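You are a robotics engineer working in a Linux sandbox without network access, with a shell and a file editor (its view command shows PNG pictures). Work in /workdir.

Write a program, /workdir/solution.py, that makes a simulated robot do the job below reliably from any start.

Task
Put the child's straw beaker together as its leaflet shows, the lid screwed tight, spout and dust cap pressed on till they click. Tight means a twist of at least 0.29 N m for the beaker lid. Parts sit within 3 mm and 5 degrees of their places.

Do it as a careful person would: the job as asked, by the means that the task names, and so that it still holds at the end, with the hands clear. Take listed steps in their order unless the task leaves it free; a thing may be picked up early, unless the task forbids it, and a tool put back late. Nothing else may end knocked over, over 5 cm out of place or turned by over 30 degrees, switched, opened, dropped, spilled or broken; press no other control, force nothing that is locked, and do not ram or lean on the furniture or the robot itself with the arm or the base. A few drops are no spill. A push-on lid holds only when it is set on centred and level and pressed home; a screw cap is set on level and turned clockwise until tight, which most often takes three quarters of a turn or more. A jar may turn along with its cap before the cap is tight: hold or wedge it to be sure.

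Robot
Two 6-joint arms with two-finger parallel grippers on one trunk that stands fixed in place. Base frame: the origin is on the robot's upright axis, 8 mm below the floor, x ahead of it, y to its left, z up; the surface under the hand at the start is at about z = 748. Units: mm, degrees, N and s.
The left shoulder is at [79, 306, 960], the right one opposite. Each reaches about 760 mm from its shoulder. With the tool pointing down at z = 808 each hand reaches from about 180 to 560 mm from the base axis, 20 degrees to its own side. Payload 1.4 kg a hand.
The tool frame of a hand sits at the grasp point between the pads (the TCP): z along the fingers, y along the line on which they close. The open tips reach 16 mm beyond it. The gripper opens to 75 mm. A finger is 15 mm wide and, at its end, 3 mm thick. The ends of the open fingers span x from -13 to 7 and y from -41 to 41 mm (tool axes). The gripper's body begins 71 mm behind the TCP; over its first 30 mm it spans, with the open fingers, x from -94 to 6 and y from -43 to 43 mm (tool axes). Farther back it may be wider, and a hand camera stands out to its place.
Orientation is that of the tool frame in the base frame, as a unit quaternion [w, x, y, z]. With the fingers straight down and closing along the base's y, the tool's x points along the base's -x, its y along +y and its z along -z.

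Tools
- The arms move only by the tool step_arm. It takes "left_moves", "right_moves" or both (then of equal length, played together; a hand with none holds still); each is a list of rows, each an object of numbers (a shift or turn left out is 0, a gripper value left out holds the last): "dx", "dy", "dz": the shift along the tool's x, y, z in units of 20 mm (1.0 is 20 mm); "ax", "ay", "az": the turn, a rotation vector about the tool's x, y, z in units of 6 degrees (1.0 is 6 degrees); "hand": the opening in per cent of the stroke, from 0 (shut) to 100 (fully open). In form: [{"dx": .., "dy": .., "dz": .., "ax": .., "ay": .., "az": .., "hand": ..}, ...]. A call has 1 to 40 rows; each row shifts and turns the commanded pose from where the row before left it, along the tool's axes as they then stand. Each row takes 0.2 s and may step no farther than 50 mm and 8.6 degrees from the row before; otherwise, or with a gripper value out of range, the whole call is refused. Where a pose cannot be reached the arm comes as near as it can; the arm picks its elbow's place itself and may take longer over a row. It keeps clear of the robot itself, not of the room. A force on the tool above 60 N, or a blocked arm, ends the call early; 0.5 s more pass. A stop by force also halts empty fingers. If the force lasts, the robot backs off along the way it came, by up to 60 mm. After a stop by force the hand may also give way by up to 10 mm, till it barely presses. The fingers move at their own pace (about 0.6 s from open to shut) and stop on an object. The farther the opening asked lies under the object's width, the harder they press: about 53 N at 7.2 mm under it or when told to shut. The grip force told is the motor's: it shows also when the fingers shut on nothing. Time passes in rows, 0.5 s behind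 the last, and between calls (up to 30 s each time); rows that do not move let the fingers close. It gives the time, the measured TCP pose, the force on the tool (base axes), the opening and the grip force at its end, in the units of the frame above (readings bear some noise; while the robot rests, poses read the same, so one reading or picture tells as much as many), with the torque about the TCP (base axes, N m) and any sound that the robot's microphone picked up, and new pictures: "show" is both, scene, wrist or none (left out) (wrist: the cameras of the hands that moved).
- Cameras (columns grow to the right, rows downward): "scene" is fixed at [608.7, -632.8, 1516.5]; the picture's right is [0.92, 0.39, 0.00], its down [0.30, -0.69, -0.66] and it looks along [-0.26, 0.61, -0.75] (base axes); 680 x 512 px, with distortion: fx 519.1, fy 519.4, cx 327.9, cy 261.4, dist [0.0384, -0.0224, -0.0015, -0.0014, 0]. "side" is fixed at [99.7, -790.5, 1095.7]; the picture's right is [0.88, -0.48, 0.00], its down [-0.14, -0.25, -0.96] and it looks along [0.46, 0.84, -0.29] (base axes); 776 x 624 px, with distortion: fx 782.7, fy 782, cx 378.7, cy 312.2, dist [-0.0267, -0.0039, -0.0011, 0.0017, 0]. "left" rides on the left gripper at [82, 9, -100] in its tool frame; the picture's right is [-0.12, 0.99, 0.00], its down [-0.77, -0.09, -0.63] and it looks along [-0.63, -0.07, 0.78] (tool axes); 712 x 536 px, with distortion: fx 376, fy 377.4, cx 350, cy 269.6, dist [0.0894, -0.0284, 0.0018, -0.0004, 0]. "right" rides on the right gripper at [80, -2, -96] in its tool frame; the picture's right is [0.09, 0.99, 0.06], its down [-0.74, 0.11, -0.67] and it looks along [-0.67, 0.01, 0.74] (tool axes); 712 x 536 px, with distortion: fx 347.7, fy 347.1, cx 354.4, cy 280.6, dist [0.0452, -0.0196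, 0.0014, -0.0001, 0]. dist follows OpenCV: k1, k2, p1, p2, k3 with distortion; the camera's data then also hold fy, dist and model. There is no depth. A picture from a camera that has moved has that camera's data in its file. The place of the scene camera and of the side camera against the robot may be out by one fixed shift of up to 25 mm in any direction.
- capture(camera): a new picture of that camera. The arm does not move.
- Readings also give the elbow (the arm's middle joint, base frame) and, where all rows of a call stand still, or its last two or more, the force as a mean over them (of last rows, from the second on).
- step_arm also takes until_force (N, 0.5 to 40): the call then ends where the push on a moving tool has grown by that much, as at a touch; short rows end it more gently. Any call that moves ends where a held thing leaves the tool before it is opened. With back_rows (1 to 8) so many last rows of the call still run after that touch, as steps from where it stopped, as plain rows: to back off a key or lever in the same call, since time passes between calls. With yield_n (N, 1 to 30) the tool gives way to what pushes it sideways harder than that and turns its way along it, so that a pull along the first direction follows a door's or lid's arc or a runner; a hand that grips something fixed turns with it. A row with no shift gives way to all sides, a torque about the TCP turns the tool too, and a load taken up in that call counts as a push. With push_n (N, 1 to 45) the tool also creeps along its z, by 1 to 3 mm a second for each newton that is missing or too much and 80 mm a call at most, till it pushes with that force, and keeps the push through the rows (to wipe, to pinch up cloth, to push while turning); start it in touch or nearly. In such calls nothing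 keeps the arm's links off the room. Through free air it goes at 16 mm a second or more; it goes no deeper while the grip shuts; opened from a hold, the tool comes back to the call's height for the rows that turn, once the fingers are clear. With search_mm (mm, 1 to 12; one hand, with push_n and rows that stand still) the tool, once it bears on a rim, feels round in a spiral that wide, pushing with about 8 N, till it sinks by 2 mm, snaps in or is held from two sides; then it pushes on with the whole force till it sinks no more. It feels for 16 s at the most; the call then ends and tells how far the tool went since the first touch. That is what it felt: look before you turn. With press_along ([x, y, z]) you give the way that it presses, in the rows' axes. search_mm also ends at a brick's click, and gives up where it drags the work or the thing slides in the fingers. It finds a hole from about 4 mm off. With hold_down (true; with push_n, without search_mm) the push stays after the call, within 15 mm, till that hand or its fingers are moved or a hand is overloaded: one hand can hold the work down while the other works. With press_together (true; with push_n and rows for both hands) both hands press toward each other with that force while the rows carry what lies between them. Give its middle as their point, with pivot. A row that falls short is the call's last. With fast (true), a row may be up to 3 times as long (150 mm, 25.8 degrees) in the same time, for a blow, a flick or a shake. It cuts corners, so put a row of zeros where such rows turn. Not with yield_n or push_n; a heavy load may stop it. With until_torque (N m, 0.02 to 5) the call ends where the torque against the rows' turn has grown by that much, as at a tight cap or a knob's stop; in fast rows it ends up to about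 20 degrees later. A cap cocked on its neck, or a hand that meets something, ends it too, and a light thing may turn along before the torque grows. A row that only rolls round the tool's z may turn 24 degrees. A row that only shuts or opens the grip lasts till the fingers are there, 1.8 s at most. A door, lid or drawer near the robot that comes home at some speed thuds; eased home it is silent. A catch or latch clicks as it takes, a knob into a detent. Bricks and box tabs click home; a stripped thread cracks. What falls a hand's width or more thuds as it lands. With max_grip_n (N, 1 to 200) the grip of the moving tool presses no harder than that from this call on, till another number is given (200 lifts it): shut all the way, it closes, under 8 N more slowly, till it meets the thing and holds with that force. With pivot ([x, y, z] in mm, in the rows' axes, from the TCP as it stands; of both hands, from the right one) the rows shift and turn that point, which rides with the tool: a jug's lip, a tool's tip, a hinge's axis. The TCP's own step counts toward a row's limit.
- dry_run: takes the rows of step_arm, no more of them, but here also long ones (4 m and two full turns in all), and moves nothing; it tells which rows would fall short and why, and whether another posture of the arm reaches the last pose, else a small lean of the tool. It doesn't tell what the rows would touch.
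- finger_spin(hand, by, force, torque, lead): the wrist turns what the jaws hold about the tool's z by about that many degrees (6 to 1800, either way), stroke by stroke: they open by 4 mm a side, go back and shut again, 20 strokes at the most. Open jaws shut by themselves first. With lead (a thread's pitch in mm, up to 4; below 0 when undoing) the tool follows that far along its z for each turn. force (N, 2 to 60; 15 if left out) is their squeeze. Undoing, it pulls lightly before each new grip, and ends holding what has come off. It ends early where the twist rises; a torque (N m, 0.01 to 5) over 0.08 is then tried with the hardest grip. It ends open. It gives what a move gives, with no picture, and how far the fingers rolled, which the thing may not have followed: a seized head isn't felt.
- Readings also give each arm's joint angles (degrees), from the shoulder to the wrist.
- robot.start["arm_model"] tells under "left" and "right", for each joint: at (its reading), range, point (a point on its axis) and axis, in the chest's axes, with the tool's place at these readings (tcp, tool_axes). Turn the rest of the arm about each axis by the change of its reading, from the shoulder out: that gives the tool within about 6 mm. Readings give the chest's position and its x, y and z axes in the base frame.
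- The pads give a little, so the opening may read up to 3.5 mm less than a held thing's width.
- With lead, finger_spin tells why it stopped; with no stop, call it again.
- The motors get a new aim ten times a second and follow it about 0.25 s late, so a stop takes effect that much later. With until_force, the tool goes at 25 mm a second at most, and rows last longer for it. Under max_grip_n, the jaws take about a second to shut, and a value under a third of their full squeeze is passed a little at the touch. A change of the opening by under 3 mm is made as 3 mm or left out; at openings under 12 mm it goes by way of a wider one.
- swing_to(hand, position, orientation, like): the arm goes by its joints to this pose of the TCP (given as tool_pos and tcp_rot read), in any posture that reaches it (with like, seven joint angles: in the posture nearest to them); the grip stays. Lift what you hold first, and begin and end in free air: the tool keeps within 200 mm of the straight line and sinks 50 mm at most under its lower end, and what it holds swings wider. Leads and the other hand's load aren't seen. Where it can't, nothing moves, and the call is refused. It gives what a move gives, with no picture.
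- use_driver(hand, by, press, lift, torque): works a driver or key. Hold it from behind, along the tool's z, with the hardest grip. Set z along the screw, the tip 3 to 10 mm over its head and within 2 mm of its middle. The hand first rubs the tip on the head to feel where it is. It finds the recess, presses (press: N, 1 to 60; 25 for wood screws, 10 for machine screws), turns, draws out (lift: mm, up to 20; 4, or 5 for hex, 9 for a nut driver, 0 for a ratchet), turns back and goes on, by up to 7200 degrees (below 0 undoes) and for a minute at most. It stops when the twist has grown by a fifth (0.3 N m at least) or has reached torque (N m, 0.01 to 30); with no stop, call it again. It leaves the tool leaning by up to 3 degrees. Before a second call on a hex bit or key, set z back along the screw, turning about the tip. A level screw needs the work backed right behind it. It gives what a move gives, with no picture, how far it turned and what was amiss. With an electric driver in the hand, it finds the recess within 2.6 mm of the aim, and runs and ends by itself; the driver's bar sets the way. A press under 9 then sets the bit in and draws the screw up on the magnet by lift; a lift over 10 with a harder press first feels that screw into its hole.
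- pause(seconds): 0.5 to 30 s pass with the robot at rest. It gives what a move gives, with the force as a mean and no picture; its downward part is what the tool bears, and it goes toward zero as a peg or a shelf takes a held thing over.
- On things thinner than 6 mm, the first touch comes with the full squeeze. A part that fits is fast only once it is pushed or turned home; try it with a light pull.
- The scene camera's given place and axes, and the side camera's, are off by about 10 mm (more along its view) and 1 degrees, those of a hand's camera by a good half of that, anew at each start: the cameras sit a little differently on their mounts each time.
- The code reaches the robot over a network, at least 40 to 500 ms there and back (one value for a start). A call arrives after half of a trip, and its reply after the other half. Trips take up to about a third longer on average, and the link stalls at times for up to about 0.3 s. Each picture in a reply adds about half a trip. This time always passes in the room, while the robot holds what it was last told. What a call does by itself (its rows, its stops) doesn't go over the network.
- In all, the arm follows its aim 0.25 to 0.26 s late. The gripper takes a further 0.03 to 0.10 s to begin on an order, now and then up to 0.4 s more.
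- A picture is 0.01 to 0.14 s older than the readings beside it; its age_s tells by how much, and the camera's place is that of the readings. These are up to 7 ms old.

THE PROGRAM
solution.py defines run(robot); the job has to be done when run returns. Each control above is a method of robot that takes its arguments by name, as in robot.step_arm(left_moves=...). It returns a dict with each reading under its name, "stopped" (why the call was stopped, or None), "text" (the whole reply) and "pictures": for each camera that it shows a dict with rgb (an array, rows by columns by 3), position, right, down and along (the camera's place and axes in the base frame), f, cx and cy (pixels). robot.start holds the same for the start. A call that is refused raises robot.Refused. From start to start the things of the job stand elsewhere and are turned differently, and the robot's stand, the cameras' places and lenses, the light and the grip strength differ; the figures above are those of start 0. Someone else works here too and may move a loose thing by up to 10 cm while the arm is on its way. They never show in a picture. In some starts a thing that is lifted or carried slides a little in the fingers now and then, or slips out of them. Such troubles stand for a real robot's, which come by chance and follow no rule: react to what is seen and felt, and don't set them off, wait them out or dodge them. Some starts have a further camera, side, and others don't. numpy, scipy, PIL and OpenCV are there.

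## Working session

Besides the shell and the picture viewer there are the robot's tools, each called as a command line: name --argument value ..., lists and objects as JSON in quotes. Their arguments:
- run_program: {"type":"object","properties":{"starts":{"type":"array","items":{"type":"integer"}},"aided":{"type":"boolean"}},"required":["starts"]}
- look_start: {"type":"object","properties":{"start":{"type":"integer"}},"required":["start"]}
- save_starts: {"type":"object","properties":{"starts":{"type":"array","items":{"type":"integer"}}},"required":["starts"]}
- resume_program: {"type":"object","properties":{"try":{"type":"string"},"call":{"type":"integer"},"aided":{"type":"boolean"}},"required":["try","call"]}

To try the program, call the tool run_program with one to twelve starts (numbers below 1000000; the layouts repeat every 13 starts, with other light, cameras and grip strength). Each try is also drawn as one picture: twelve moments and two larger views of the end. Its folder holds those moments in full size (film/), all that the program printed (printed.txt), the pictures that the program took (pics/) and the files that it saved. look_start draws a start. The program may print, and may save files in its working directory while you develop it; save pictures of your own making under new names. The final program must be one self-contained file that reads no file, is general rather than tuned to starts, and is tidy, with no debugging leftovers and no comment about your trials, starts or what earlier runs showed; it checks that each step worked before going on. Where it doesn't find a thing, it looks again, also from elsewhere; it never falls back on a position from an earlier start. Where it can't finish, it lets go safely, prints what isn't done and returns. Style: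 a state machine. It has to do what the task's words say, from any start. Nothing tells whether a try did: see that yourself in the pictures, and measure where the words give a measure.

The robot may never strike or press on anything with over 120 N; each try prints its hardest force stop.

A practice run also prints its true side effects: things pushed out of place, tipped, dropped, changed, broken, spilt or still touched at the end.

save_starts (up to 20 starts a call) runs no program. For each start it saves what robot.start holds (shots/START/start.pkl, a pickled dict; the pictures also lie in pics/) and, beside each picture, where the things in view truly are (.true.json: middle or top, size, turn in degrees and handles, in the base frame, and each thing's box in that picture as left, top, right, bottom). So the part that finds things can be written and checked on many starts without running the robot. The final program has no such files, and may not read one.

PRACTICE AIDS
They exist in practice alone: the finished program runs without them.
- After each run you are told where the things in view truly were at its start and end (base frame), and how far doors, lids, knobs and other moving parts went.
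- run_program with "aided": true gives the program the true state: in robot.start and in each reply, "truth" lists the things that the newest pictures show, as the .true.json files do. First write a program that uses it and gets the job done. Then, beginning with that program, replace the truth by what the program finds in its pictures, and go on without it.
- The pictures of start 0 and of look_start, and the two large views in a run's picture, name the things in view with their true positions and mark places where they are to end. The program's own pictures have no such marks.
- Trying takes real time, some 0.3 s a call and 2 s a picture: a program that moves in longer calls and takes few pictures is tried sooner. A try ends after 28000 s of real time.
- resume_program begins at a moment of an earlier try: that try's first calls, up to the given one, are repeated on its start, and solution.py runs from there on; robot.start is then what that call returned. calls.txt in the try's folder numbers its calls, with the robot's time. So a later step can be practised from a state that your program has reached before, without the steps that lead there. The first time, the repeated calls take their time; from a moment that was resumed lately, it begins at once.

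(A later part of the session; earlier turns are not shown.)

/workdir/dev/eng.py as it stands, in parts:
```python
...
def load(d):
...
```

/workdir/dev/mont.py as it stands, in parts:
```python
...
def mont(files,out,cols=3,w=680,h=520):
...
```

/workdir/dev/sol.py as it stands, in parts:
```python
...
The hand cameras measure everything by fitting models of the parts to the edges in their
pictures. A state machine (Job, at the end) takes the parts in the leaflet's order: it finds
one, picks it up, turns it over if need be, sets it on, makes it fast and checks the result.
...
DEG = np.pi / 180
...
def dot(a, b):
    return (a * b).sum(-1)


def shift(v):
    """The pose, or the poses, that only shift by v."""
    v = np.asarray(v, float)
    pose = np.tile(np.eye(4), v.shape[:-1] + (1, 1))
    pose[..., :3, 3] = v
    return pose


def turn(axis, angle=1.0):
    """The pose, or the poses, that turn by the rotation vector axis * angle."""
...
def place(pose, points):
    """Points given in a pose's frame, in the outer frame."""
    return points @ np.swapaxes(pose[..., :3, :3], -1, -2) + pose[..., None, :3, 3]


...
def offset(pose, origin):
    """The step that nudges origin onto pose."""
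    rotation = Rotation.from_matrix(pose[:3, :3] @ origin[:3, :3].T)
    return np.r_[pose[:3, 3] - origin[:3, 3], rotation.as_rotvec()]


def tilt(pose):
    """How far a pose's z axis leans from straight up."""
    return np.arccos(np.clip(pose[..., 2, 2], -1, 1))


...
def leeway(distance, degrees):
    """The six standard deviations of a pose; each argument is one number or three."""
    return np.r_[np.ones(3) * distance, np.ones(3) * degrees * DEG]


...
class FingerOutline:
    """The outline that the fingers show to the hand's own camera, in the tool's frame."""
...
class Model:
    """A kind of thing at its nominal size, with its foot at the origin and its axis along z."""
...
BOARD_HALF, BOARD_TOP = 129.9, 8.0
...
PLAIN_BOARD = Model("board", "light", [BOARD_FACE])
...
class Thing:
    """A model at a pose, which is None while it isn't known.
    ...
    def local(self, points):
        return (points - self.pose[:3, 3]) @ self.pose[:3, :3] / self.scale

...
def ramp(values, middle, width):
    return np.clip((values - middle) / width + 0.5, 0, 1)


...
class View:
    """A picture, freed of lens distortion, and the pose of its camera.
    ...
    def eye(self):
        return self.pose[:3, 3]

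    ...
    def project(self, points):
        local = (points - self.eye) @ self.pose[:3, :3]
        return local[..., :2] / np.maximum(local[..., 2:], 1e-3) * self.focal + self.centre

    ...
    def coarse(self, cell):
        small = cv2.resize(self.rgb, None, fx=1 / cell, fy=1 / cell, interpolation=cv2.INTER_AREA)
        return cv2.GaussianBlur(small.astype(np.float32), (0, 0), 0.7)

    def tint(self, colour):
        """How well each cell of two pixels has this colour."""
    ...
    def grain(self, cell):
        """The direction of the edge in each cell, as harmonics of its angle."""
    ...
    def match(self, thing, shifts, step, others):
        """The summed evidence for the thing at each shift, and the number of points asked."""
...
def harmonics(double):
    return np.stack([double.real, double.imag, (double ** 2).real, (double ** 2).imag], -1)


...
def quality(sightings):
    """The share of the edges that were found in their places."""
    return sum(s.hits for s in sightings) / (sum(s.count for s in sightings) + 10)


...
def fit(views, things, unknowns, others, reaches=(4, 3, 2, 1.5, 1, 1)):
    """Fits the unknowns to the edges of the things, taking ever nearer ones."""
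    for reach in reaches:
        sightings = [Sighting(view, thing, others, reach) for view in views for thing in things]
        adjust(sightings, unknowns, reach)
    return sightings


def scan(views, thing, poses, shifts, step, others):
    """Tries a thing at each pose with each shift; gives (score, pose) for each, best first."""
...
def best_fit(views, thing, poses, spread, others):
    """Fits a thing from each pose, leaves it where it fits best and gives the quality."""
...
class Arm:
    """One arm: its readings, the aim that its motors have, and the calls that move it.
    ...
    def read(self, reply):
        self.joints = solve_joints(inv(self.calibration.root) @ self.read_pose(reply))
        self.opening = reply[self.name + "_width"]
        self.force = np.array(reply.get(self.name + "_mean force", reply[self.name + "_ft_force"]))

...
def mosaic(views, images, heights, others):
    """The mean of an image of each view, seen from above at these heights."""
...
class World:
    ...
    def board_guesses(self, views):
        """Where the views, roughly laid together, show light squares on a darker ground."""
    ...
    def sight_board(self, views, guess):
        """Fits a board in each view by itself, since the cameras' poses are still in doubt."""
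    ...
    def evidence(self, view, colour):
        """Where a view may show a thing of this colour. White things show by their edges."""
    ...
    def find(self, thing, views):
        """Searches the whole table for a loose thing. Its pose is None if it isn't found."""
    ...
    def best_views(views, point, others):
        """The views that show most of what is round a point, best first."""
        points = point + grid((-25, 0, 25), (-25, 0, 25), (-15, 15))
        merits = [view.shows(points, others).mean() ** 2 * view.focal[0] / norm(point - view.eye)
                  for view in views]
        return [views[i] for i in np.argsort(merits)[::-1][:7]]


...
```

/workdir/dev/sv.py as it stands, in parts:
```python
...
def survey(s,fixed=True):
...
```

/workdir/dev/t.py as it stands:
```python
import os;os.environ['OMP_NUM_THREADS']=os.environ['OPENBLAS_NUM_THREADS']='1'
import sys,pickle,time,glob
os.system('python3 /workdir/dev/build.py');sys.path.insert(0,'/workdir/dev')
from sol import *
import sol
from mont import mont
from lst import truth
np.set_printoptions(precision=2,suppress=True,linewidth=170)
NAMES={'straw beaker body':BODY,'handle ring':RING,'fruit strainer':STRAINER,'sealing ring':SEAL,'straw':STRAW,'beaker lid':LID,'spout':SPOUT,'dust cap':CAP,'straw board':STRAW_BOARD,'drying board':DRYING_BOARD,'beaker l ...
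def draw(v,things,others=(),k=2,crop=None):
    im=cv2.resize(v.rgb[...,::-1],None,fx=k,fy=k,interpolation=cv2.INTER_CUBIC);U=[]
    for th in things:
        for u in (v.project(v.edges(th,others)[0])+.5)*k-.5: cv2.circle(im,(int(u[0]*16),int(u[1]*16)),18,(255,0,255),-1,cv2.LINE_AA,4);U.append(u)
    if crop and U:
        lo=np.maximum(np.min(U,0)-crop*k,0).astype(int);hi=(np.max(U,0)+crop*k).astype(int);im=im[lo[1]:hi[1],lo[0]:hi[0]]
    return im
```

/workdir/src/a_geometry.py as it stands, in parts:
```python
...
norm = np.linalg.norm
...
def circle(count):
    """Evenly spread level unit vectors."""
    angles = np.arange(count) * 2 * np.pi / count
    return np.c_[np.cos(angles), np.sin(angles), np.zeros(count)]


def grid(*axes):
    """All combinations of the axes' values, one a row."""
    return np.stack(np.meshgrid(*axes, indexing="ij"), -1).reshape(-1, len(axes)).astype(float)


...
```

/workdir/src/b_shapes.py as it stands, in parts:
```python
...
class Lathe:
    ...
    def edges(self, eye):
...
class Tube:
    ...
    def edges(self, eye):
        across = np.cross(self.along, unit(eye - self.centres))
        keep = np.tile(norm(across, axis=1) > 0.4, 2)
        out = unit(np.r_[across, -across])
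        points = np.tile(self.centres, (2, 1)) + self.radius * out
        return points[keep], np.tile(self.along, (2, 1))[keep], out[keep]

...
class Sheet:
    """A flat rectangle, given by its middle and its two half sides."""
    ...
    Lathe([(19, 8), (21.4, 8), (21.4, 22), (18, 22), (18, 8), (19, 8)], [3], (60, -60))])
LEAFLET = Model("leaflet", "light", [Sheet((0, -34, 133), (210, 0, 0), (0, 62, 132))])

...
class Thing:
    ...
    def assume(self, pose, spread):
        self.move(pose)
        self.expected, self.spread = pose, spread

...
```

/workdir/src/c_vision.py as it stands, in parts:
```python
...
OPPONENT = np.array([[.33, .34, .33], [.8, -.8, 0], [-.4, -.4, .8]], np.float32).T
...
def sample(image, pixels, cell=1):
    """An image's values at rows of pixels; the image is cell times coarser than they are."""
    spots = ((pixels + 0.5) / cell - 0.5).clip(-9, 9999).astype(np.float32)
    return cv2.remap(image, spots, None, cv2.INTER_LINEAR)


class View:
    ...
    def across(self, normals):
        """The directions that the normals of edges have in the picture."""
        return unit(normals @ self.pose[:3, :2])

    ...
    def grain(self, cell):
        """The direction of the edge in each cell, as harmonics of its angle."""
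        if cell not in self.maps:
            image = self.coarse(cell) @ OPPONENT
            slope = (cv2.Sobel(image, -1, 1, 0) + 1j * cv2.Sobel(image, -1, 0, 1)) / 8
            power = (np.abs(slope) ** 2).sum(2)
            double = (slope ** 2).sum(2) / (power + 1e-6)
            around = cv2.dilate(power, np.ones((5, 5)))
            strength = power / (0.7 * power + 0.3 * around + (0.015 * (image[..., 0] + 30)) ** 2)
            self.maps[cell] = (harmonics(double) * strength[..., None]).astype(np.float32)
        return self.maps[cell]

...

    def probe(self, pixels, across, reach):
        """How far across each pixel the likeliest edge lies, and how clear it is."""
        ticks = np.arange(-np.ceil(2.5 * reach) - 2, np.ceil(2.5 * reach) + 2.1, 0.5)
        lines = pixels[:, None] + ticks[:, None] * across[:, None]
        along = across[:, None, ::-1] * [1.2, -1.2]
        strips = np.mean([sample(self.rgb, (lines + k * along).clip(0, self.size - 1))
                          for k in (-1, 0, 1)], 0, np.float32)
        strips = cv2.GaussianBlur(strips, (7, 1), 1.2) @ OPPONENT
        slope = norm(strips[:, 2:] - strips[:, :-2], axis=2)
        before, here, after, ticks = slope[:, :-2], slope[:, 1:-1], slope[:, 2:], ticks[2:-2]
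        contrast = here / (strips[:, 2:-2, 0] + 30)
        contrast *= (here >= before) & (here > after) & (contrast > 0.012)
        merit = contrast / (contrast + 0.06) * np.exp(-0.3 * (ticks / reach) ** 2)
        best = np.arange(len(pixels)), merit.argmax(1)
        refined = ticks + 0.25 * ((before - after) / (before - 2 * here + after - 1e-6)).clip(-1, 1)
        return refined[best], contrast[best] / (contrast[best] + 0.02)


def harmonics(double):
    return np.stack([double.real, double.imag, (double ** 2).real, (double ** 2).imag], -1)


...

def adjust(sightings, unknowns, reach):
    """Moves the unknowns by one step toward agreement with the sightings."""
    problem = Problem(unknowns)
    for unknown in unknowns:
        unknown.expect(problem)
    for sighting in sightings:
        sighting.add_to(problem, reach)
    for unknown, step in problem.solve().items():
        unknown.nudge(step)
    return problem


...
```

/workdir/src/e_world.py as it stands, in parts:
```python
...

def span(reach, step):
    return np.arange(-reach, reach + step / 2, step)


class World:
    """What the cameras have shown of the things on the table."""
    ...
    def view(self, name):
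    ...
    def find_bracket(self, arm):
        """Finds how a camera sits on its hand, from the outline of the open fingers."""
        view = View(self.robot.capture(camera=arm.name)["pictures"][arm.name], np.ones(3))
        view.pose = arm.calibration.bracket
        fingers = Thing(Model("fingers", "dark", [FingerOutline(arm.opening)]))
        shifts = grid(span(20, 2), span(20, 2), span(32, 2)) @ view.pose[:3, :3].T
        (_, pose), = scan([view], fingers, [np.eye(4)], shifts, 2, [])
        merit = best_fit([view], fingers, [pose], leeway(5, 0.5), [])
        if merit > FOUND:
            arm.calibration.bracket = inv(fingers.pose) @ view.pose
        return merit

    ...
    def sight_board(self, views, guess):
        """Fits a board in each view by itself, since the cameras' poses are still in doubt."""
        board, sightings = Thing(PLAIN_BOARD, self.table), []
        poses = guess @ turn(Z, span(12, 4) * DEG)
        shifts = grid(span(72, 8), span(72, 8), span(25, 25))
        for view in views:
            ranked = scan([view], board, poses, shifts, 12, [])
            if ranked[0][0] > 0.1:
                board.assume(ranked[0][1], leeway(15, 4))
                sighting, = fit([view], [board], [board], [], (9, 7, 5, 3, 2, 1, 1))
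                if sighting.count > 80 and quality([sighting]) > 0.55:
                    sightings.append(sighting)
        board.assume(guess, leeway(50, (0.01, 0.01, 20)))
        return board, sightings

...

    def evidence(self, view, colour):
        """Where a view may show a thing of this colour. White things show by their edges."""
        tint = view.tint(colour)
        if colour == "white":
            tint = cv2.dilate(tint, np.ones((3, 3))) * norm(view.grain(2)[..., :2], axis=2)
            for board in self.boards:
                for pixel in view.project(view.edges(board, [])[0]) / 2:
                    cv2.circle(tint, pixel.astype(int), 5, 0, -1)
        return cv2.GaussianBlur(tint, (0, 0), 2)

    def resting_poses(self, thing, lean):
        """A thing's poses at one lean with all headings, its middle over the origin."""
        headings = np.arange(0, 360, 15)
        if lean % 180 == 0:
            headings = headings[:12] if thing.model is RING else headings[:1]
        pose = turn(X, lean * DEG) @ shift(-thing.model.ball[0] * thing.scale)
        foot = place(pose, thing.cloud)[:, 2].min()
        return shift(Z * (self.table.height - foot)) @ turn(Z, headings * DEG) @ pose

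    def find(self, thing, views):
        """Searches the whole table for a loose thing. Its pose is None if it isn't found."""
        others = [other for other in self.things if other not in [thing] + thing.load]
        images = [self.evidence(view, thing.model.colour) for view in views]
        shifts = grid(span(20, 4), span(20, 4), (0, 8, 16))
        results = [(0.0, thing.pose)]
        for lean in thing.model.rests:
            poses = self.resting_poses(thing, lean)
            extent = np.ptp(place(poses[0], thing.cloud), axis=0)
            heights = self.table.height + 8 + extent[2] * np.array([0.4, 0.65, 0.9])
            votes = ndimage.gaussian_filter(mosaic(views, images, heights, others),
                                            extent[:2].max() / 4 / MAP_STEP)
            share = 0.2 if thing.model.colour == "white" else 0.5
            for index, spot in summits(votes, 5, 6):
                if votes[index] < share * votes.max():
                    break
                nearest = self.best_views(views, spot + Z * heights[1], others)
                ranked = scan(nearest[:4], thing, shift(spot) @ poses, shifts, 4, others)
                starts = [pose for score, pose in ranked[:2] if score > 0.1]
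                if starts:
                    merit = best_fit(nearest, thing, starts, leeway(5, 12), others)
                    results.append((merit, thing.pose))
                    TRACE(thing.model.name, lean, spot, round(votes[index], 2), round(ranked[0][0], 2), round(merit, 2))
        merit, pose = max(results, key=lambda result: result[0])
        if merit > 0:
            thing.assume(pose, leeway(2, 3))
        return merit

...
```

View /workdir/v/m1.png

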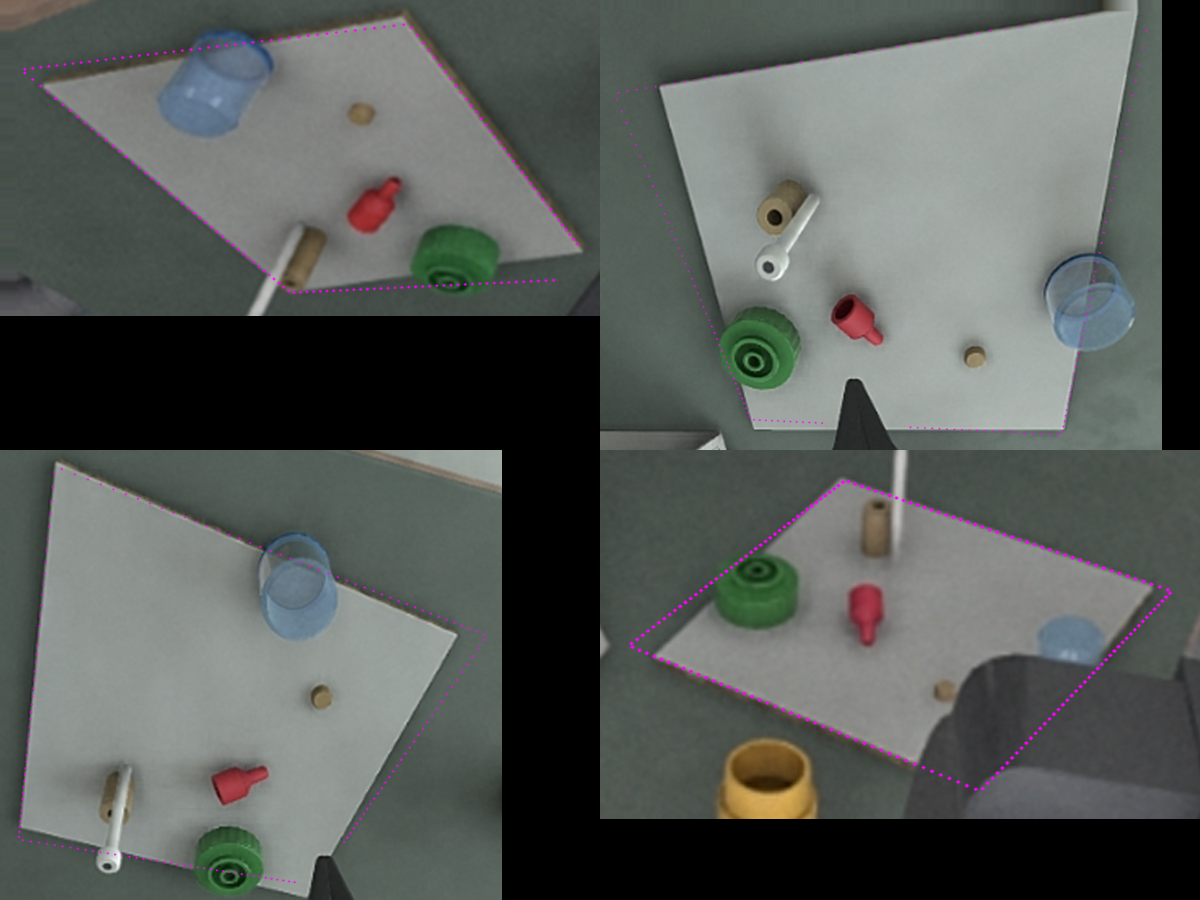

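```bash
cd /workdir && python3 - <<'E'
s=open('/workdir/src/c_vision.py').read()
a=s.index('    def probe(');b=s.index('def harmonics')
s=s[:a]+'''    def contrast(self, pixels, across, ticks):
        """How fast the colour changes at each tick of a line across each pixel."""
        lines = pixels[:, None] + ticks[:, None] * across[:, None]
        along = across[:, None, ::-1] * [1.2, -1.2]
        strips = np.mean([sample(self.rgb, (lines + k * along).clip(0, self.size - 1))
                          for k in (-1, 0, 1)], 0, np.float32)
        strips = cv2.GaussianBlur(strips, (7, 1), 1.2) @ OPPONENT
        return norm(np.gradient(strips, 0.5, axis=1), axis=2) / (strips[..., 0] + 30)

    @cached_property
    def noise(self):
        pixels = grid(span(0.4, 0.05), span(0.4, 0.05)) * self.size + self.centre
        return 2.5 * np.median(self.contrast(pixels, circle(len(pixels))[:, :2], span(5, 0.5)))

    def probe(self, pixels, across, reach):
        """How far across each pixel the likeliest edge lies, and how clear it is."""
        ticks = span(np.ceil(2.5 * reach) + 2, 0.5)
        contrast = self.contrast(pixels, across, ticks)
        before, here, after, ticks = (contrast[:, 1:-3], contrast[:, 2:-2], contrast[:, 3:-1],
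                                      ticks[2:-2])
        peaks = np.maximum(here - self.noise, 0) * ((here >= before) & (here > after))
        merit = peaks / (peaks + 0.05) * np.exp(-0.3 * (ticks / reach) ** 2)
        best = np.arange(len(pixels)), merit.argmax(1)
        refined = ticks + 0.25 * ((before - after) / (before - 2 * here + after - 1e-9)).clip(-1, 1)
        return refined[best], peaks[best] / (peaks[best] + 0.012)


'''+s[b:]
s=s.replace('''        adjust(sightings, unknowns, reach)
    return sightings''','''        adjust(sightings, unknowns, 2 * reach)
        adjust(sightings, unknowns, reach)
    return sightings''')
open('/workdir/src/c_vision.py','w').write(s)
s=open('/workdir/src/e_world.py').read()
sp='''def span(reach, step):
    return np.arange(-reach, reach + step / 2, step)


'''
s=s.replace(sp,'').replace("span(72, 8), span(25, 25))","span(72, 8), span(45, 15))").replace("(9, 7, 5, 3, 2, 1, 1)","(10, 8, 5, 3, 2, 1, 1)")
open('/workdir/src/e_world.py','w').write(s)
s=open('/workdir/src/a_geometry.py').read()
s=s.replace('def grid(',sp+'def grid(')
open('/workdir/src/a_geometry.py','w').write(s)
E
TR=1 python3 dev/sv.py 4
```

```text
Traceback (most recent call last):
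  File "/workdir/dev/sv.py", line 25, in <module>
    print('start',s,w.bq,ok,'scale',round(w.table.scale,3),round(T['straw board']['size'][0]/260,3),'z',round(w.table.height,1),T['straw board']['foot_top_z'][0],[err(b,T)[:2] for b in w.boards])
                                                                                                                                                                   ~~~^^^^^
  File "/workdir/dev/sv.py", line 20, in err
    t=T[[k for k,m in NAMES.items() if m is th.model][0]];return np.r_[th.middle-t['centre'],tilt(th.pose)/DEG-t['tilt']].round(1)
      ~^^^^^^^^^^^^^^^^^^^^^^^^^^^^^^^^^^^^^^^^^^^^^^^^^^
KeyError: 'drying board'
```

```bash
cd /workdir && ls runs/005_start4; sed -i "s/    t=T\[\[k for k,m in NAMES.items() if m is th.model\]\[0\]\];/    t=T.get([k for k,m in NAMES.items() if m is th.model][0],dict(centre=np.zeros(3),tilt=0));/; s/round(T\['straw board'\]\['size'\]\[0\]\/260,3)/round(T.get('straw board',T.get('drying board'))['size'][0]\/260,3)/; s/T\['straw board'\]\['foot_top_z'\]/T['straw beaker body']['foot_top_z']/" dev/sv.py; TR=1 python3 dev/sv.py 4
```

```text
calls.txt
film
film.png
pics
printed.txt
solution.py
survey.pkl
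start 4 [0.84 0.83] True scale 0.938 0.935 z 742.8 741.0 [array([598.1, 129.8]), array([-5.1,  0.8])]
  views [0.54 0.55 0.72 0.73 0.71 0.79 0.69 0.69 0.82 0.72 0.84 0.75 0.81 0.79 0.84 0.76 0.68 0.73]
  leaflet 0.63 [ 819.58 -161.47  740.37] None
beaker body 0 [ 516. -120.    0.] 0.81 0.73 0.84
beaker body 90 [ 524. -120.    0.] 0.62 0.23 0.3
   beaker 0.84 [-4.6  0.6  2.4  0.2]lid 0 [ 556. -368.    0.] 0.82 0.64 0.84
lid 90 [ 540. -368.    0.] 0.65 0.31 0.47
lid 90 [732. 160.   0.] 0.41 0.11 0.3
lid 180 [ 556. -368.    0.] 0.82 0.68 0.64
   lid 0.84 [-4.4  0.4  1.4  0.6]sealing ring 0 [532.  88.   0.] 0.4 0.87 0.78
sealing ring 180 [532.  88.   0.] 0.4 0.49 0.41
   sealing 0.78 [-4.3  1.4  2.4  1.9]spout 0 [ 476. -360.    0.] 0.6 0.14 0.39
spout 90 [ 484. -360.    0.] 0.54 0.44 0.75
spout 109 [ 484. -360.    0.] 0.49 0.56 0.87
   spout 0.87 [-5.2  0.6  1.9  0.7]handle ring 0 [732. 152.   0.] 0.31 0.54 0.74
handle ring 60 [732. 152.   0.] 0.31 0.18 0.39
   handle 0.74 [-3.9  1.2  2.7  0.1]dust cap 0 [ 348. -312.    0.] 0.82 0.53 0.63
dust cap 180 [ 348. -312.    0.] 0.82 0.48 0.54
   dust 0.63 [-5.7  1.   1.9  0.7]fruit strainer 86 [772.   0.   0.] 0.37 0.16 0.44
fruit strainer 86 [740. -72.   0.] 0.37 0.11 0.34
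   fruit 0.44 [ 147.5 -216.5  -12.    79.2]straw 88 [ 180. -680.    0.] 0.36 0.13 0.27
straw 88 [484. 616.   0.] 0.31 0.1 0.28
straw 88 [460. 712.   0.] 0.3 0.14 0.2
straw 88 [628. 184.   0.] 0.28 0.24 0.22
   straw 0.28 [ -15.  1036.8  -30.2   87.1]  t [11.  3. 30.]
```

```bash
cd /workdir && cat > dev/x.py <<'E'
from sv import *
w,V=pickle.load(open('dev/w4.pk','rb'));w.parts[2].pose=w.parts[5].pose=None
E=[w.evidence(v,'white') for v in V];I=[]
g=lambda m:cv2.cvtColor((m*255/m.max()).astype(np.uint8),cv2.COLOR_GRAY2BGR)
for H in (48,108):
    m=mosaic(V,E,w.table.height+8+H*np.array([.4,.65,.9]),w.things);I.append(g(m))
print(w.whites)
mont(I+[g(E[3]),g(E[12]),g(V[12].tint('white')),draw(V[17],[w.leaflet])],'v/m1.png',3,560,400)
E
python3 dev/x.py
```

```text
{'scene': array([0.99, 1.  , 0.99]), 'right': array([0.96, 1.  , 0.98]), 'left': array([0.99, 1.  , 0.99]), 'side': array([1.02, 1.  , 1.06])}
```

View /workdir/v/m1.png

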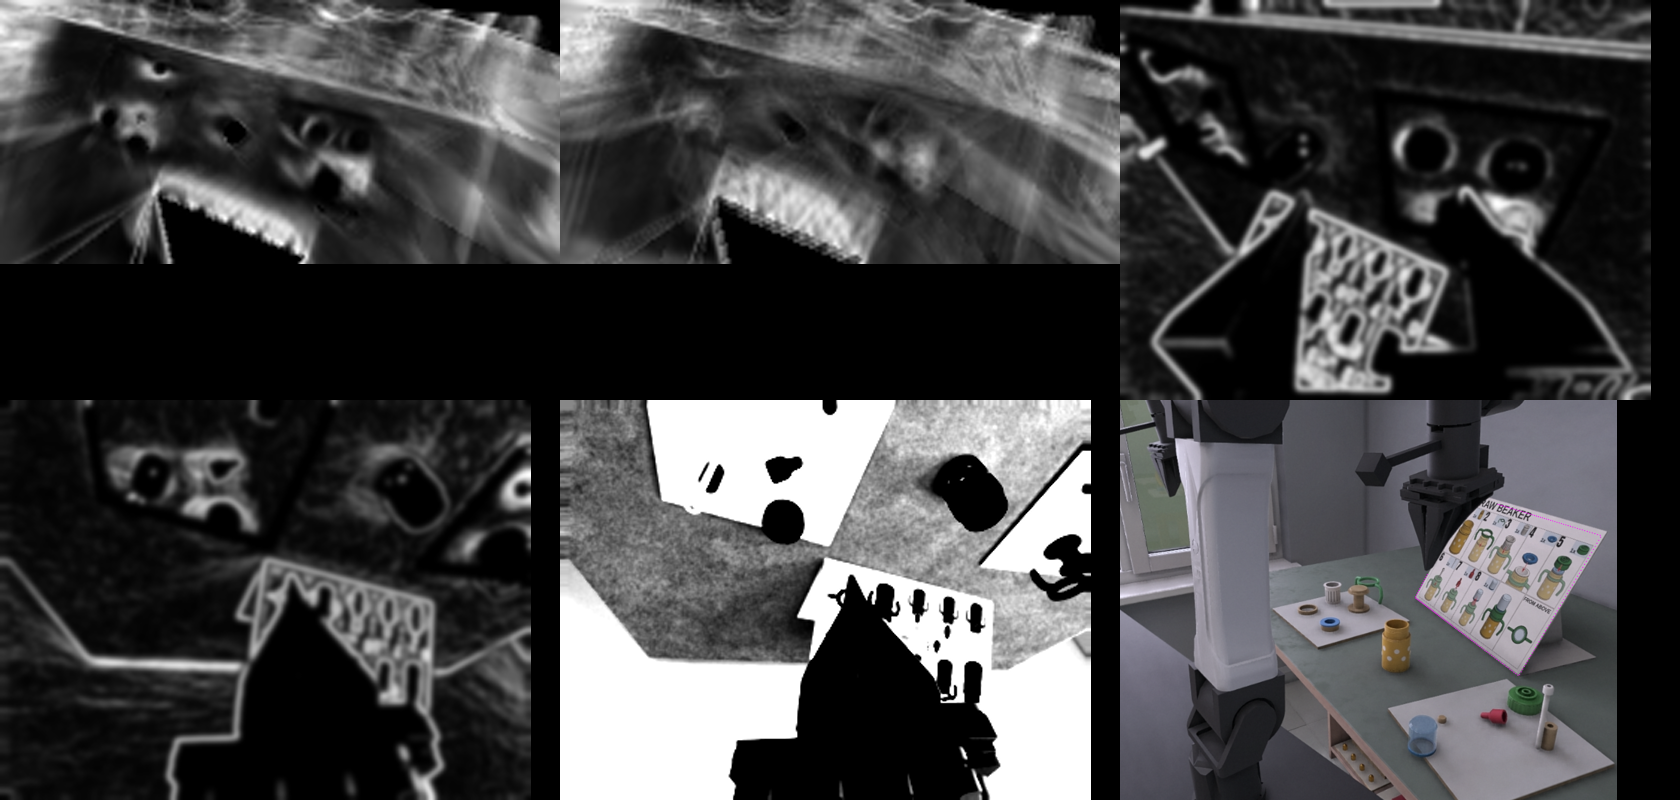

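```bash
cd /workdir && python3 - <<'E'
s=open('/workdir/src/e_world.py').read()
a=s.index('    def evidence(');b=s.index('    def resting_poses')
s=s[:a]+'''    def evidence(self, view, colour):
        """Where a view may show a thing of this colour. White things show as light ridges."""
        if colour == "white":
            light = np.log((view.coarse(2) / view.white).min(2) + 30).astype(np.float32)
            ridges = cv2.morphologyEx(light, cv2.MORPH_TOPHAT, np.ones((9, 9)))
            image = view.tint(colour) * ramp(ridges, 0.1, 0.14)
        else:
            image = view.tint(colour).copy()
        printed = view.project(self.leaflet.edges(view.eye)[0]).clip(-9999, 9999) / 2
        cv2.fillConvexPoly(image, cv2.convexHull(printed.astype(np.int32)), 0)
        return cv2.GaussianBlur(image, (0, 0), 2)

'''+s[b:]
s=s.replace('''        if merit > 0:
            thing.assume(pose, leeway(2, 3))
        return merit''','''        thing.assume(pose, leeway(2, 3))
        return merit''').replace("results = [(0.0, thing.pose)]","results = [(0.35, thing.pose)]")
open('/workdir/src/e_world.py','w').write(s)
s=open('/workdir/src/b_shapes.py').read()
s=s.replace("Sheet((0, -34, 133), (210, 0, 0), (0, 62, 132))","Sheet((0, -29, 133), (210, 0, 0), (0, 67, 132))")
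open('/workdir/src/b_shapes.py','w').write(s)
E
TR=1 python3 dev/sv.py 4 | grep -E "straw|fruit|leaf"; (python3 dev/sv.py 0 14 2 3 5 > v/o1.txt 2>&1 &  python3 dev/sv.py 6 7 8 9 11 12 > v/o2.txt 2>&1; wait; cat v/o1.txt v/o2.txt | grep -v views)
```

```text
  leaflet 0.69 [ 819.54 -161.25  741.24] None
   dust 0.63 [-5.7  1.   1.9  0.7]fruit strainer 0 [636. 208.   0.] 0.48 0.34 0.75
fruit strainer 0 [652. 176.   0.] 0.46 0.33 0.75
fruit strainer 86 [ 180. -720.    0.] 0.5 0.12 0.32
fruit strainer 86 [676.  96.   0.] 0.42 0.17 0.29
fruit strainer 86 [ 180. -528.    0.] 0.4 0.18 0.55
fruit strainer 180 [636. 208.   0.] 0.48 0.12 0.43
fruit strainer 180 [652. 176.   0.] 0.46 0.12 0.43
fruit strainer 180 [676.  96.   0.] 0.43 0.22 0.3
   fruit 0.75 [-5.1  1.3  1.7  1.1]straw 0 [ 468. -432.    0.] 0.58 0.43 0.8
straw 88 [484. 616.   0.] 0.34 0.1 0.28
straw 88 [684. 176.   0.] 0.31 0.14 0.31
straw 88 [ 180. -720.    0.] 0.28 0.17 0.27
straw 88 [ 524. -448.    0.] 0.23 0.29 0.64
straw 88 [580. 208.   0.] 0.21 0.11 0.17
   straw 0.8 [-5.4  0.3  2.7  0.1]  t [11.  3. 27.]
start 0 [0.46 0.86] True scale 0.978 0.973 z 748.9 748.0 [array([ 2.6, -2.7]), array([-1.4, -3.7])]
  leaflet 0.42 [ 761.44 -226.32  747.47] None
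   beaker 0.84 [-0.2 -3.5  1.4  0.2]   lid 0.76 [-0.8 -4.4  0.4  0.3]   sealing 0.83 [ 2.2 -2.6  1.   0.6]   spout 0.86 [-1.4 -2.9  1.1  0.3]   handle 0.76 [ 3.9 -4.2  1.2 -0.2]   dust 0.61 [-1.6 -2.3  1.7  0.2]   fruit 0.75 [ 3.2 -1.7  1.2  0.5]   straw 0.79 [ 44.3 -33.8 -57.4  89.8]  t [15.  5. 42.]
start 14 [0.85 0.82] True scale 1.052 1.05 z 735.1 732.0 [array([-1.3, -2.9]), array([ 2.4, -2.7])]
  leaflet 0.74 [778.85  14.61 734.16] None
   beaker 0.87 [ 0.9 -3.1  3.5  0.2]   lid 0.84 [-1.7 -2.4  3.5  0.7]   sealing 0.83 [ 2.2 -2.6  3.3  1.3]   spout 0.83 [-2.4 -2.6  3.5  1.4]   handle 0.69 [ 2.6 -3.3  3.   0.1]   dust 0.61 [-1.4 -2.1  2.5  0.3]   fruit 0.75 [ 1.9 -2.7  3.   0.9]   straw 0.77 [-1.1 -3.   3.9  0.2]  t [16.  3. 44.]
start 2 [0.8  0.88] True scale 0.978 0.973 z 740.0 739.0 [array([-5.1, -0.4]), array([-6.9, -2.1])]
  leaflet 0.63 [784.42 -22.21 739.25] None
   beaker 0.78 [-6.5 -1.4  2.4  0.2]   lid 0.72 [-7.5 -2.1  1.6  0.4]   sealing 0.86 [-5.4 -1.3  2.4  0.9]   spout 0.83 [-6.1 -2.4  1.9  1.4]   handle 0.77 [-3.7 -0.2  2.4 -0.5]   dust 0.62 [-7.3 -2.2  2.3  0.2]   fruit 0.76 [-6.  -0.1  2.2  0.8]   straw 0.77 [-6.7 -2.7  2.7  0. ]  t [11.  3. 35.]
start 3 [0.87 0.82] True scale 0.957 0.958 z 735.2 735.0 [array([-18.6,  -5.8]), array([325.6, 324.4])]
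  leaflet 0.54 [ 781.67 -100.02  737.3 ] None
Traceback (most recent call last):
  File "/workdir/dev/sv.py", line 30, in <module>
    p=w.parts[i];m=w.find(p,V);print('  ',p.model.name.split()[0],round(m,2),err(p,T) if m else '',end='')
                                                                             ~~~^^^^^
  File "/workdir/dev/sv.py", line 20, in err
    t=T.get([k for k,m in NAMES.items() if m is th.model][0],dict(centre=np.zeros(3),tilt=0));return np.r_[th.middle-t['centre'],tilt(th.pose)/DEG-t['tilt']].round(1)
                                                                                                           ^^^^^^^^^
  File "/workdir/dev/sol.py", line 603, in middle
    return self.pose[:3, 3] + self.pose[:3, :3] @ self.model.ball[0] * self.scale
           ~~~~~~~~~^^^^^^^
TypeError: 'NoneType' object is not subscriptable
start 6 [0.8  0.83] True scale 0.999 0.992 z 737.1 736.0 [array([-2.4,  2.3]), array([-2. ,  0.8])]
  leaflet 0.67 [ 742.18 -170.38  737.39] None
   beaker 0.81 [-2.3  1.6  2.7  0.1]   lid 0.81 [-2.6  0.4  2.2  0.6]   sealing 0.82 [-2.6  2.1  3.   1. ]   spout 0.8 [-1.7 -0.1  2.3  0.4]   handle 0.75 [-3.2  2.5  2.7 -0.6]   dust 0.57 [-3.1  0.8  1.9  0.4]   fruit 0.73 [-2.5  2.5  2.6  0.5]   straw 0.69 [-2.5  0.3  2.3  0.2]  t [14.  4. 42.]
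start 7 [0.84 0.82] True scale 0.982 0.977 z 744.2 743.0 [array([2.8, 0.9]), array([3. , 2.1])]
  leaflet 0.7 [784.85 102.14 743.89] None
   beaker 0.83 [2.7 1.7 2.  0.2]   lid 0.8 [3.2 1.3 1.  0.1]   sealing 0.81 [3.3 2.2 1.7 0.3]   spout 0.85 [2.7 1.6 1.3 0.7]   handle 0.51 [4.3 1.4 0.8 0.6]   dust 0.66 [2.4 1.1 0.9 0.2]   fruit 0.68 [2.5 2.3 1.8 1. ]   straw 0.76 [1.7 1.1 2.3 0.2]  t [16.  5. 33.]
start 8 [0.85 0.8 ] True scale 0.936 0.931 z 750.0 749.0 [array([-5. , -1.8]), array([-4.9,  0.4])]
  leaflet 0.67 [748.69 171.8  749.15] None
   beaker 0.83 [-5.  -0.3  2.5  0.3]   lid 0.78 [-4.9 -1.4  1.7  0.3]   sealing 0.79 [-5.5 -0.2  2.3  1.3]   spout 0.84 [-6.2 -2.   2.1  0.3]   handle 0.71 [-4.6  0.5  1.9 -0.1]   dust 0.59 [-5.   0.9  2.1  0.4]   fruit 0.74 [-5.1 -2.   1.8  0.4]   straw 0.75 [-4.2 -1.5  1.6  0.3]  t [16.  5. 51.]
start 9 [0.85 0.84] True scale 1.053 1.05 z 739.7 736.0 [array([-3.8, -2.8]), array([-2.5, -2.2])]
  leaflet 0.71 [691.09 256.77 739.43] None
   beaker 0.85 [-3.  -2.7  3.8  0.1]   lid 0.81 [-3.6 -3.1  4.   0.1]   sealing 0.74 [-2.5 -2.5  4.5  0.3]   spout 0.83 [-5.4 -2.5  3.8  0.3]   handle 0.66 [-1.9 -1.9  4.4 -0.4]   dust 0.61 [-2.4 -1.5  4.6  0.2]   fruit 0.79 [-5.  -3.7  4.2  0.6]   straw 0.8 [-4.4 -3.1  4.3  0. ]  t [16.  5. 33.]
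start 11 [0.87 0.83] True scale 0.972 0.965 z 735.2 733.0 [array([-9.5,  5.6]), array([-6.2,  3.4])]
  leaflet 0.73 [ 772.6  -152.09  732.67] None
   beaker 0.84 [-8.1  4.7  3.5  0.2]   lid 0.83 [-6.   3.1  2.6  0.6]   sealing 0.84 [-9.   4.5  3.7  1.8]   spout 0.88 [-6.1  4.2  3.  -1.7]   handle 0.65 [-9.5  5.3  3.5  0.1]   dust 0.62 [-7.2  3.6  3.7  0.4]   fruit 0.76 [-9.7  5.1  3.5  0.5]   straw 0.74 [-5.9  3.5  3.5  0.1]  t [13.  3. 30.]
start 12 [0.84 0.77] True scale 0.963 0.958 z 736.7 735.0 [array([-7. ,  5.4]), array([-4.9,  2.9])]
  leaflet 0.72 [802.97 -72.01 734.06] None
   beaker 0.83 [-6.2  4.   2.6  0.2]   lid 0.76 [-5.5  2.1  2.9  0.6]   sealing 0.46 [ -7.4   3.5   5.1 173.6]   spout 0.85 [-5.1  2.3  2.1  0.9]   handle 0.74 [-7.2  5.4  2.4 -0.1]   dust 0.61 [-4.5  2.2  2.7  1.2]   fruit 0.73 [-8.6  4.8  2.7  0.9]   straw 0.7 [-4.8  3.3  3.   0.1]  t [13.  3. 26.]
```

```bash
cd /workdir && cat > dev/x.py <<'E'
from sv import *
I=[]
w,V=pickle.load(open('dev/w0.pk','rb'));p=w.parts[5]
for v in w.best_views(V,p.middle,[])[:2]: I.append(draw(v,[p],w.things,k=3,crop=40))
w,V=pickle.load(open('dev/w12.pk','rb'));p=w.parts[3]
for v in w.best_views(V,p.middle,[])[:1]: I.append(draw(v,[p],w.things,k=4,crop=20))
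sol.TRACE=print;w.find(p,V)
w,V=pickle.load(open('dev/w7.pk','rb'));p=w.parts[1]
for v in w.best_views(V,p.middle,[])[:1]: I.append(draw(v,[p],w.things,k=4,crop=20))
w,V=survey(3)
for g in w.board_guesses(V):
    b,S=w.sight_board(V,g);print(g[:2,3],[V.index(s.view) for s in S])
I.append(draw(V[12],[],k=1))
st=pickle.load(open('shots/0/start.pkl','rb'))
class R: start=st
a=Arm(R,'left');view=View(st['pictures']['left'],np.ones(3));view.pose=a.calibration.bracket
f=Thing(Model("fingers", "dark", [FingerOutline(a.opening)]))
(sc,pose),=scan([view],f,[np.eye(4)],grid(span(20, 2), span(20, 2), span(32, 2)) @ view.pose[:3, :3].T,2,[]);print(sc,pose[:3,3]@view.pose[:3,:3],best_fit([view],f,[pose],leeway(5,.5),[]));I.append(draw(view,[f]))
mont(I,'v/m1.png',3,520,390)
E
python3 dev/x.py
```

```text
sealing ring 0 [460. 120.   0.] 0.37 0.71 0.46
sealing ring 180 [460. 120.   0.] 0.37 0.54 0.46
[ 484. -328.] [2, 9]
[500. 192.] [0, 1, 4, 5, 6, 10, 16, 17]
[852.  16.] [2, 6, 7, 14]
[ 188. -136.] [2]
0.35517450984529675 [-0.  8. -6.] 0.46156811081260113
```

View /workdir/v/m1.png

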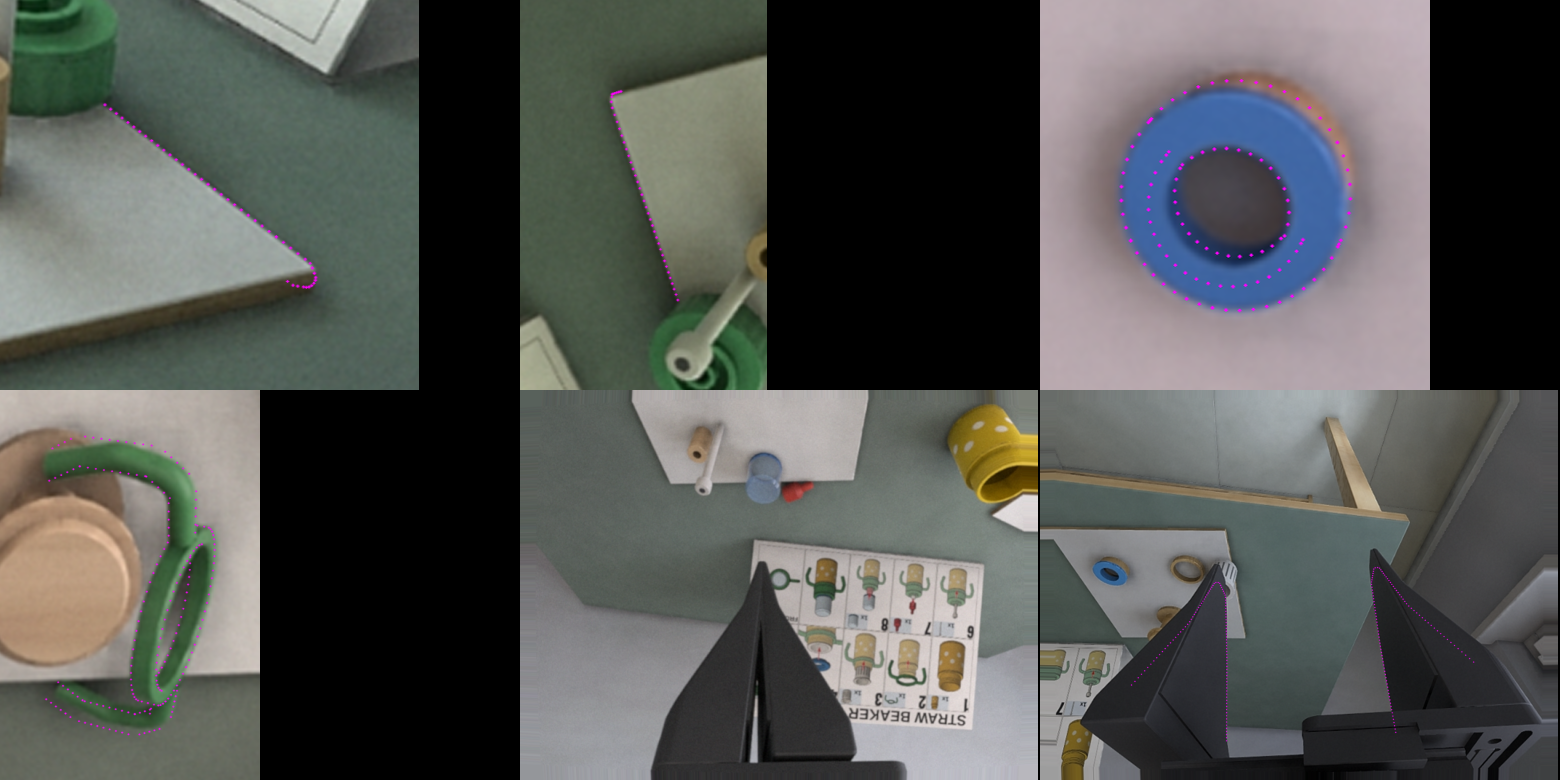

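```bash
cd /workdir && cat > dev/x.py <<'E'
from sv import *
w,V=pickle.load(open('dev/w12.pk','rb'));p=w.parts[3]
for v in w.best_views(V,p.middle,[])[:4]:
    c=np.median(sample(v.rgb,v.project(p.middle+circle(12)*18)[None])[0],0)/v.white;c=c/np.percentile(v.coarse(2)/v.white,92)+.04;print(c,np.log(c[[0,2]]/c[1]),v.white)
w,V=survey(3);G=w.board_guesses(V);b=Thing(PLAIN_BOARD,w.table)
for v in V[8:]:
    r=scan([v],b,G[0]@turn(Z,span(12,4)*DEG),grid(span(72,8),span(72,8),span(45,15)),12,[])
    b.assume(r[0][1],leeway(15,4));s,=fit([v],[b],[b],[],(10,8,5,3,2,1,1));print(round(r[0][0],2),r[0][1][:3,3],s.count,round(quality([s]),2),round(tilt(b.pose)/DEG))
st=pickle.load(open('shots/0/start.pkl','rb'))
class R: start=st
a=Arm(R,'left');view=View(st['pictures']['left'],np.ones(3));view.pose=a.calibration.bracket
f=Thing(Model("fingers", "dark", [FingerOutline(a.opening)]))
for sc,pose in scan([view],f,shift(np.outer(span(12,3),view.pose[:3,1])),grid(span(20, 2), [0], span(32, 2)) @ view.pose[:3, :3].T,2,[]):print(round(sc,2),pose[:3,3]@view.pose[:3,:3],round(best_fit([view],f,[pose],leeway(5,.5),[]),2))
E
python3 dev/x.py
```

```text
[0.37 0.63 0.94] [-0.52  0.41] [1.09 1.   1.04]
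[0.34 0.56 0.84] [-0.49  0.4 ] [1.09 1.   1.04]
[0.37 0.62 0.94] [-0.51  0.41] [1.09 1.   1.04]
[0.37 0.62 0.95] [-0.51  0.43] [1.09 1.   1.04]
0.43 [ 492. -336.  700.] 149 0.51 9
0.3 [ 460. -352.  700.] 117 0.6 12
0.3 [ 444. -352.  700.] 45 0.72 4
0.42 [ 444. -336.  700.] 29 0.7 4
0.44 [ 468. -320.  700.] 77 0.49 5
0.51 [ 484. -320.  700.] 142 0.38 10
0.45 [ 460. -344.  700.] 157 0.55 13
0.38 [ 468. -328.  700.] 116 0.36 9
0.22 [ 484. -312.  715.] 101 0.41 1
0.34 [ 524. -280.  715.] 176 0.49 2
0.36 [-0.  9. -6.] 0.46
0.31 [ 2. -3.  8.] 0.51
0.31 [-0. 12. -8.] 0.4
0.31 [ 0.  0. -4.] 0.84
0.29 [-0.  6. -6.] 0.48
0.23 [ -2.   3. -10.] 0.84
0.19 [ 6. -6. 24.] 0.44
0.15 [ -2. -12.   0.] 0.43
0.15 [-2. -9. -2.] 0.46
```

```bash
cd /workdir && cat > dev/x.py <<'E'
from sv import *
st=pickle.load(open('shots/0/start.pkl','rb'))
class R: start=st
a=Arm(R,'left');view=View(st['pictures']['left'],np.ones(3));view.pose=a.calibration.bracket
f=Thing(Model("fingers", "dark", [FingerOutline(a.opening)]))
print(best_fit([view],f,[shift(view.pose[:3,2]*-4)],leeway(5,.5),[]),f.pose[:3,3]@view.pose[:3,:3],offset(f.pose,np.eye(4))[3:]/DEG)
s,n=view.match(f,np.outer(span(3,.5),view.pose[:3,0]),2,[]);print(s/n)
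P,N,O=view.edges(f,[]);px=view.project(P);ac=view.across(N)
for c in(2,4): print([dot(sample(view.grain(c),(px+k*ac)[None],c),harmonics((ac@[1,1j])**2)/2).mean().round(2) for k in range(-8,9,2)])
print([sample(view.tint('dark'),(px+k*ac)[None],2).mean().round(2) for k in(-5,6)])
E
python3 dev/x.py | sed 's/np.float..//g'
```

```text
0.8412987377736173 [-0.69 -1.44 -3.37] [-0.1  -0.03  0.31]
[-0.26 -0.25 -0.22 -0.11  0.22  0.63  0.79  0.62  0.24 -0.08 -0.2  -0.23 -0.22]
[(0.01), (0.01), (0.08), (0.5), (0.79), (0.49), (0.07), (-0.01), (-0.01)]
[(0.08), (0.23), (0.48), (0.68), (0.73), (0.64), (0.42), (0.19), (0.07)]
[(0.68), (0.06)]
```

```bash
cd /workdir && python3 - <<'E'
s=open('/workdir/src/c_vision.py').read()
s=s.replace('''            self.maps[cell] = (harmonics(double) * strength[..., None]).astype(np.float32)''','''            grain = (harmonics(double) * strength[..., None]).astype(np.float32)
            self.maps[cell] = 1.3 * cv2.GaussianBlur(grain, (0, 0), 0.9)''')
s=s.replace('''    def probe(self, pixels, across, reach):
        """How far across each pixel the likeliest edge lies, and how clear it is."""''','''    def probe(self, pixels, across, reach, colour, outline):
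        """How far across each pixel the likeliest edge lies, and how clear it is.

        On a thing's outline, an edge is the likelier the more surely its colour ends there.
        """''')
s=s.replace('''        best = np.arange(len(pixels)), merit.argmax(1)''','''        if colour != "any":
            inside, outside = (sample(self.tint(colour), pixels[:, None] + (ticks[:, None] + way)
                                      * across[:, None], 2) for way in (-2.5, 2.5))
            merit[outline] *= ((0.15 + inside) * (1 - 0.7 * outside))[outline]
        best = np.arange(len(pixels)), merit.argmax(1)''')
open('/workdir/src/c_vision.py','w').write(s)
s=open('/workdir/src/e_world.py').read()
s=s.replace('''        shifts = grid(span(20, 2), span(20, 2), span(32, 2)) @ view.pose[:3, :3].T
        (_, pose), = scan([view], fingers, [np.eye(4)], shifts, 2, [])
        merit = best_fit([view], fingers, [pose], leeway(5, 0.5), [])''','''        depths = shift(span(36, 3)[:, None] * view.pose[:3, 2])
        shifts = grid(span(21, 1), span(21, 1.5)) @ view.pose[:3, :2].T
        ranked = scan([view], fingers, depths, shifts, 2, [])
        merit = best_fit([view], fingers, [pose for _, pose in ranked[:4]], leeway(5, 0.5), [])''')
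s=s.replace("if sighting.count > 80 and quality([sighting]) > 0.55:","if sighting.count > 70 and quality([sighting]) > 0.55 and tilt(board.pose) < 0.25:")
s=s.replace('''                    results.append((merit, thing.pose))
''','''                    merit *= -4 < self.altitude(thing) < 12
                    results.append((merit, thing.pose))
''')
s=s.replace('''    def find(self, thing''','''    def ground(self, points):
        """The height of the table, or of a board, under each point."""
        on_board = np.any([np.abs(board.local(points)[..., :2]).max(-1) < BOARD_HALF
                           for board in self.boards], 0)
        return self.table.height + on_board * BOARD_TOP * self.table.scale

    def altitude(self, thing):
        points = place(thing.pose, thing.cloud)
        return (points[:, 2] - self.ground(points)).min()

    def find(self, thing''')
open('/workdir/src/e_world.py','w').write(s)
E
sed -i "s/err(p,T) if m else/err(p,T) if m>.35 else/; s/err(p,T)/(err(p,T)-err(w.body,T)*(i>0))/" dev/sv.py; (python3 dev/sv.py 0 3 5 > v/o1.txt 2>&1 &  python3 dev/sv.py 7 12 6 > v/o2.txt 2>&1; wait; cat v/o1.txt v/o2.txt )
```

```text
Traceback (most recent call last):
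  File "/workdir/dev/sv.py", line 24, in <module>
    t0=time.time();w,V=survey(s);T=truth(s);ok=w.calibrate(V);t1=time.time()
                       ~~~~~~^^^
  File "/workdir/dev/sv.py", line 8, in survey
    for a in w.arms: b=a.calibration.bracket;q.append(w.find_bracket(a));a.db=offset(a.calibration.bracket,b)/leeway(1,1)
                                                      ~~~~~~~~~~~~~~^^^
  File "/workdir/dev/sol.py", line 1051, in find_bracket
    merit = best_fit([view], fingers, [pose for _, pose in ranked[:4]], leeway(5, 0.5), [])
  File "/workdir/dev/sol.py", line 918, in best_fit
    sightings = fit(views, [thing] + thing.load, [thing], others)
  File "/workdir/dev/sol.py", line 896, in fit
    sightings = [Sighting(view, thing, others, reach) for view in views for thing in things]
                 ~~~~~~~~^^^^^^^^^^^^^^^^^^^^^^^^^^^^
  File "/workdir/dev/sol.py", line 843, in __init__
    found, self.clarity = view.probe(pixels, across, reach)
                          ~~~~~~~~~~^^^^^^^^^^^^^^^^^^^^^^^
TypeError: View.probe() missing 2 required positional arguments: 'colour' and 'outline'
Traceback (most recent call last):
  File "/workdir/dev/sv.py", line 24, in <module>
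    t0=time.time();w,V=survey(s);T=truth(s);ok=w.calibrate(V);t1=time.time()
                       ~~~~~~^^^
  File "/workdir/dev/sv.py", line 8, in survey
    for a in w.arms: b=a.calibration.bracket;q.append(w.find_bracket(a));a.db=offset(a.calibration.bracket,b)/leeway(1,1)
                                                      ~~~~~~~~~~~~~~^^^
  File "/workdir/dev/sol.py", line 1051, in find_bracket
    merit = best_fit([view], fingers, [pose for _, pose in ranked[:4]], leeway(5, 0.5), [])
  File "/workdir/dev/sol.py", line 918, in best_fit
    sightings = fit(views, [thing] + thing.load, [thing], others)
  File "/workdir/dev/sol.py", line 896, in fit
    sightings = [Sighting(view, thing, others, reach) for view in views for thing in things]
                 ~~~~~~~~^^^^^^^^^^^^^^^^^^^^^^^^^^^^
  File "/workdir/dev/sol.py", line 843, in __init__
    found, self.clarity = view.probe(pixels, across, reach)
                          ~~~~~~~~~~^^^^^^^^^^^^^^^^^^^^^^^
TypeError: View.probe() missing 2 required positional arguments: 'colour' and 'outline'
```

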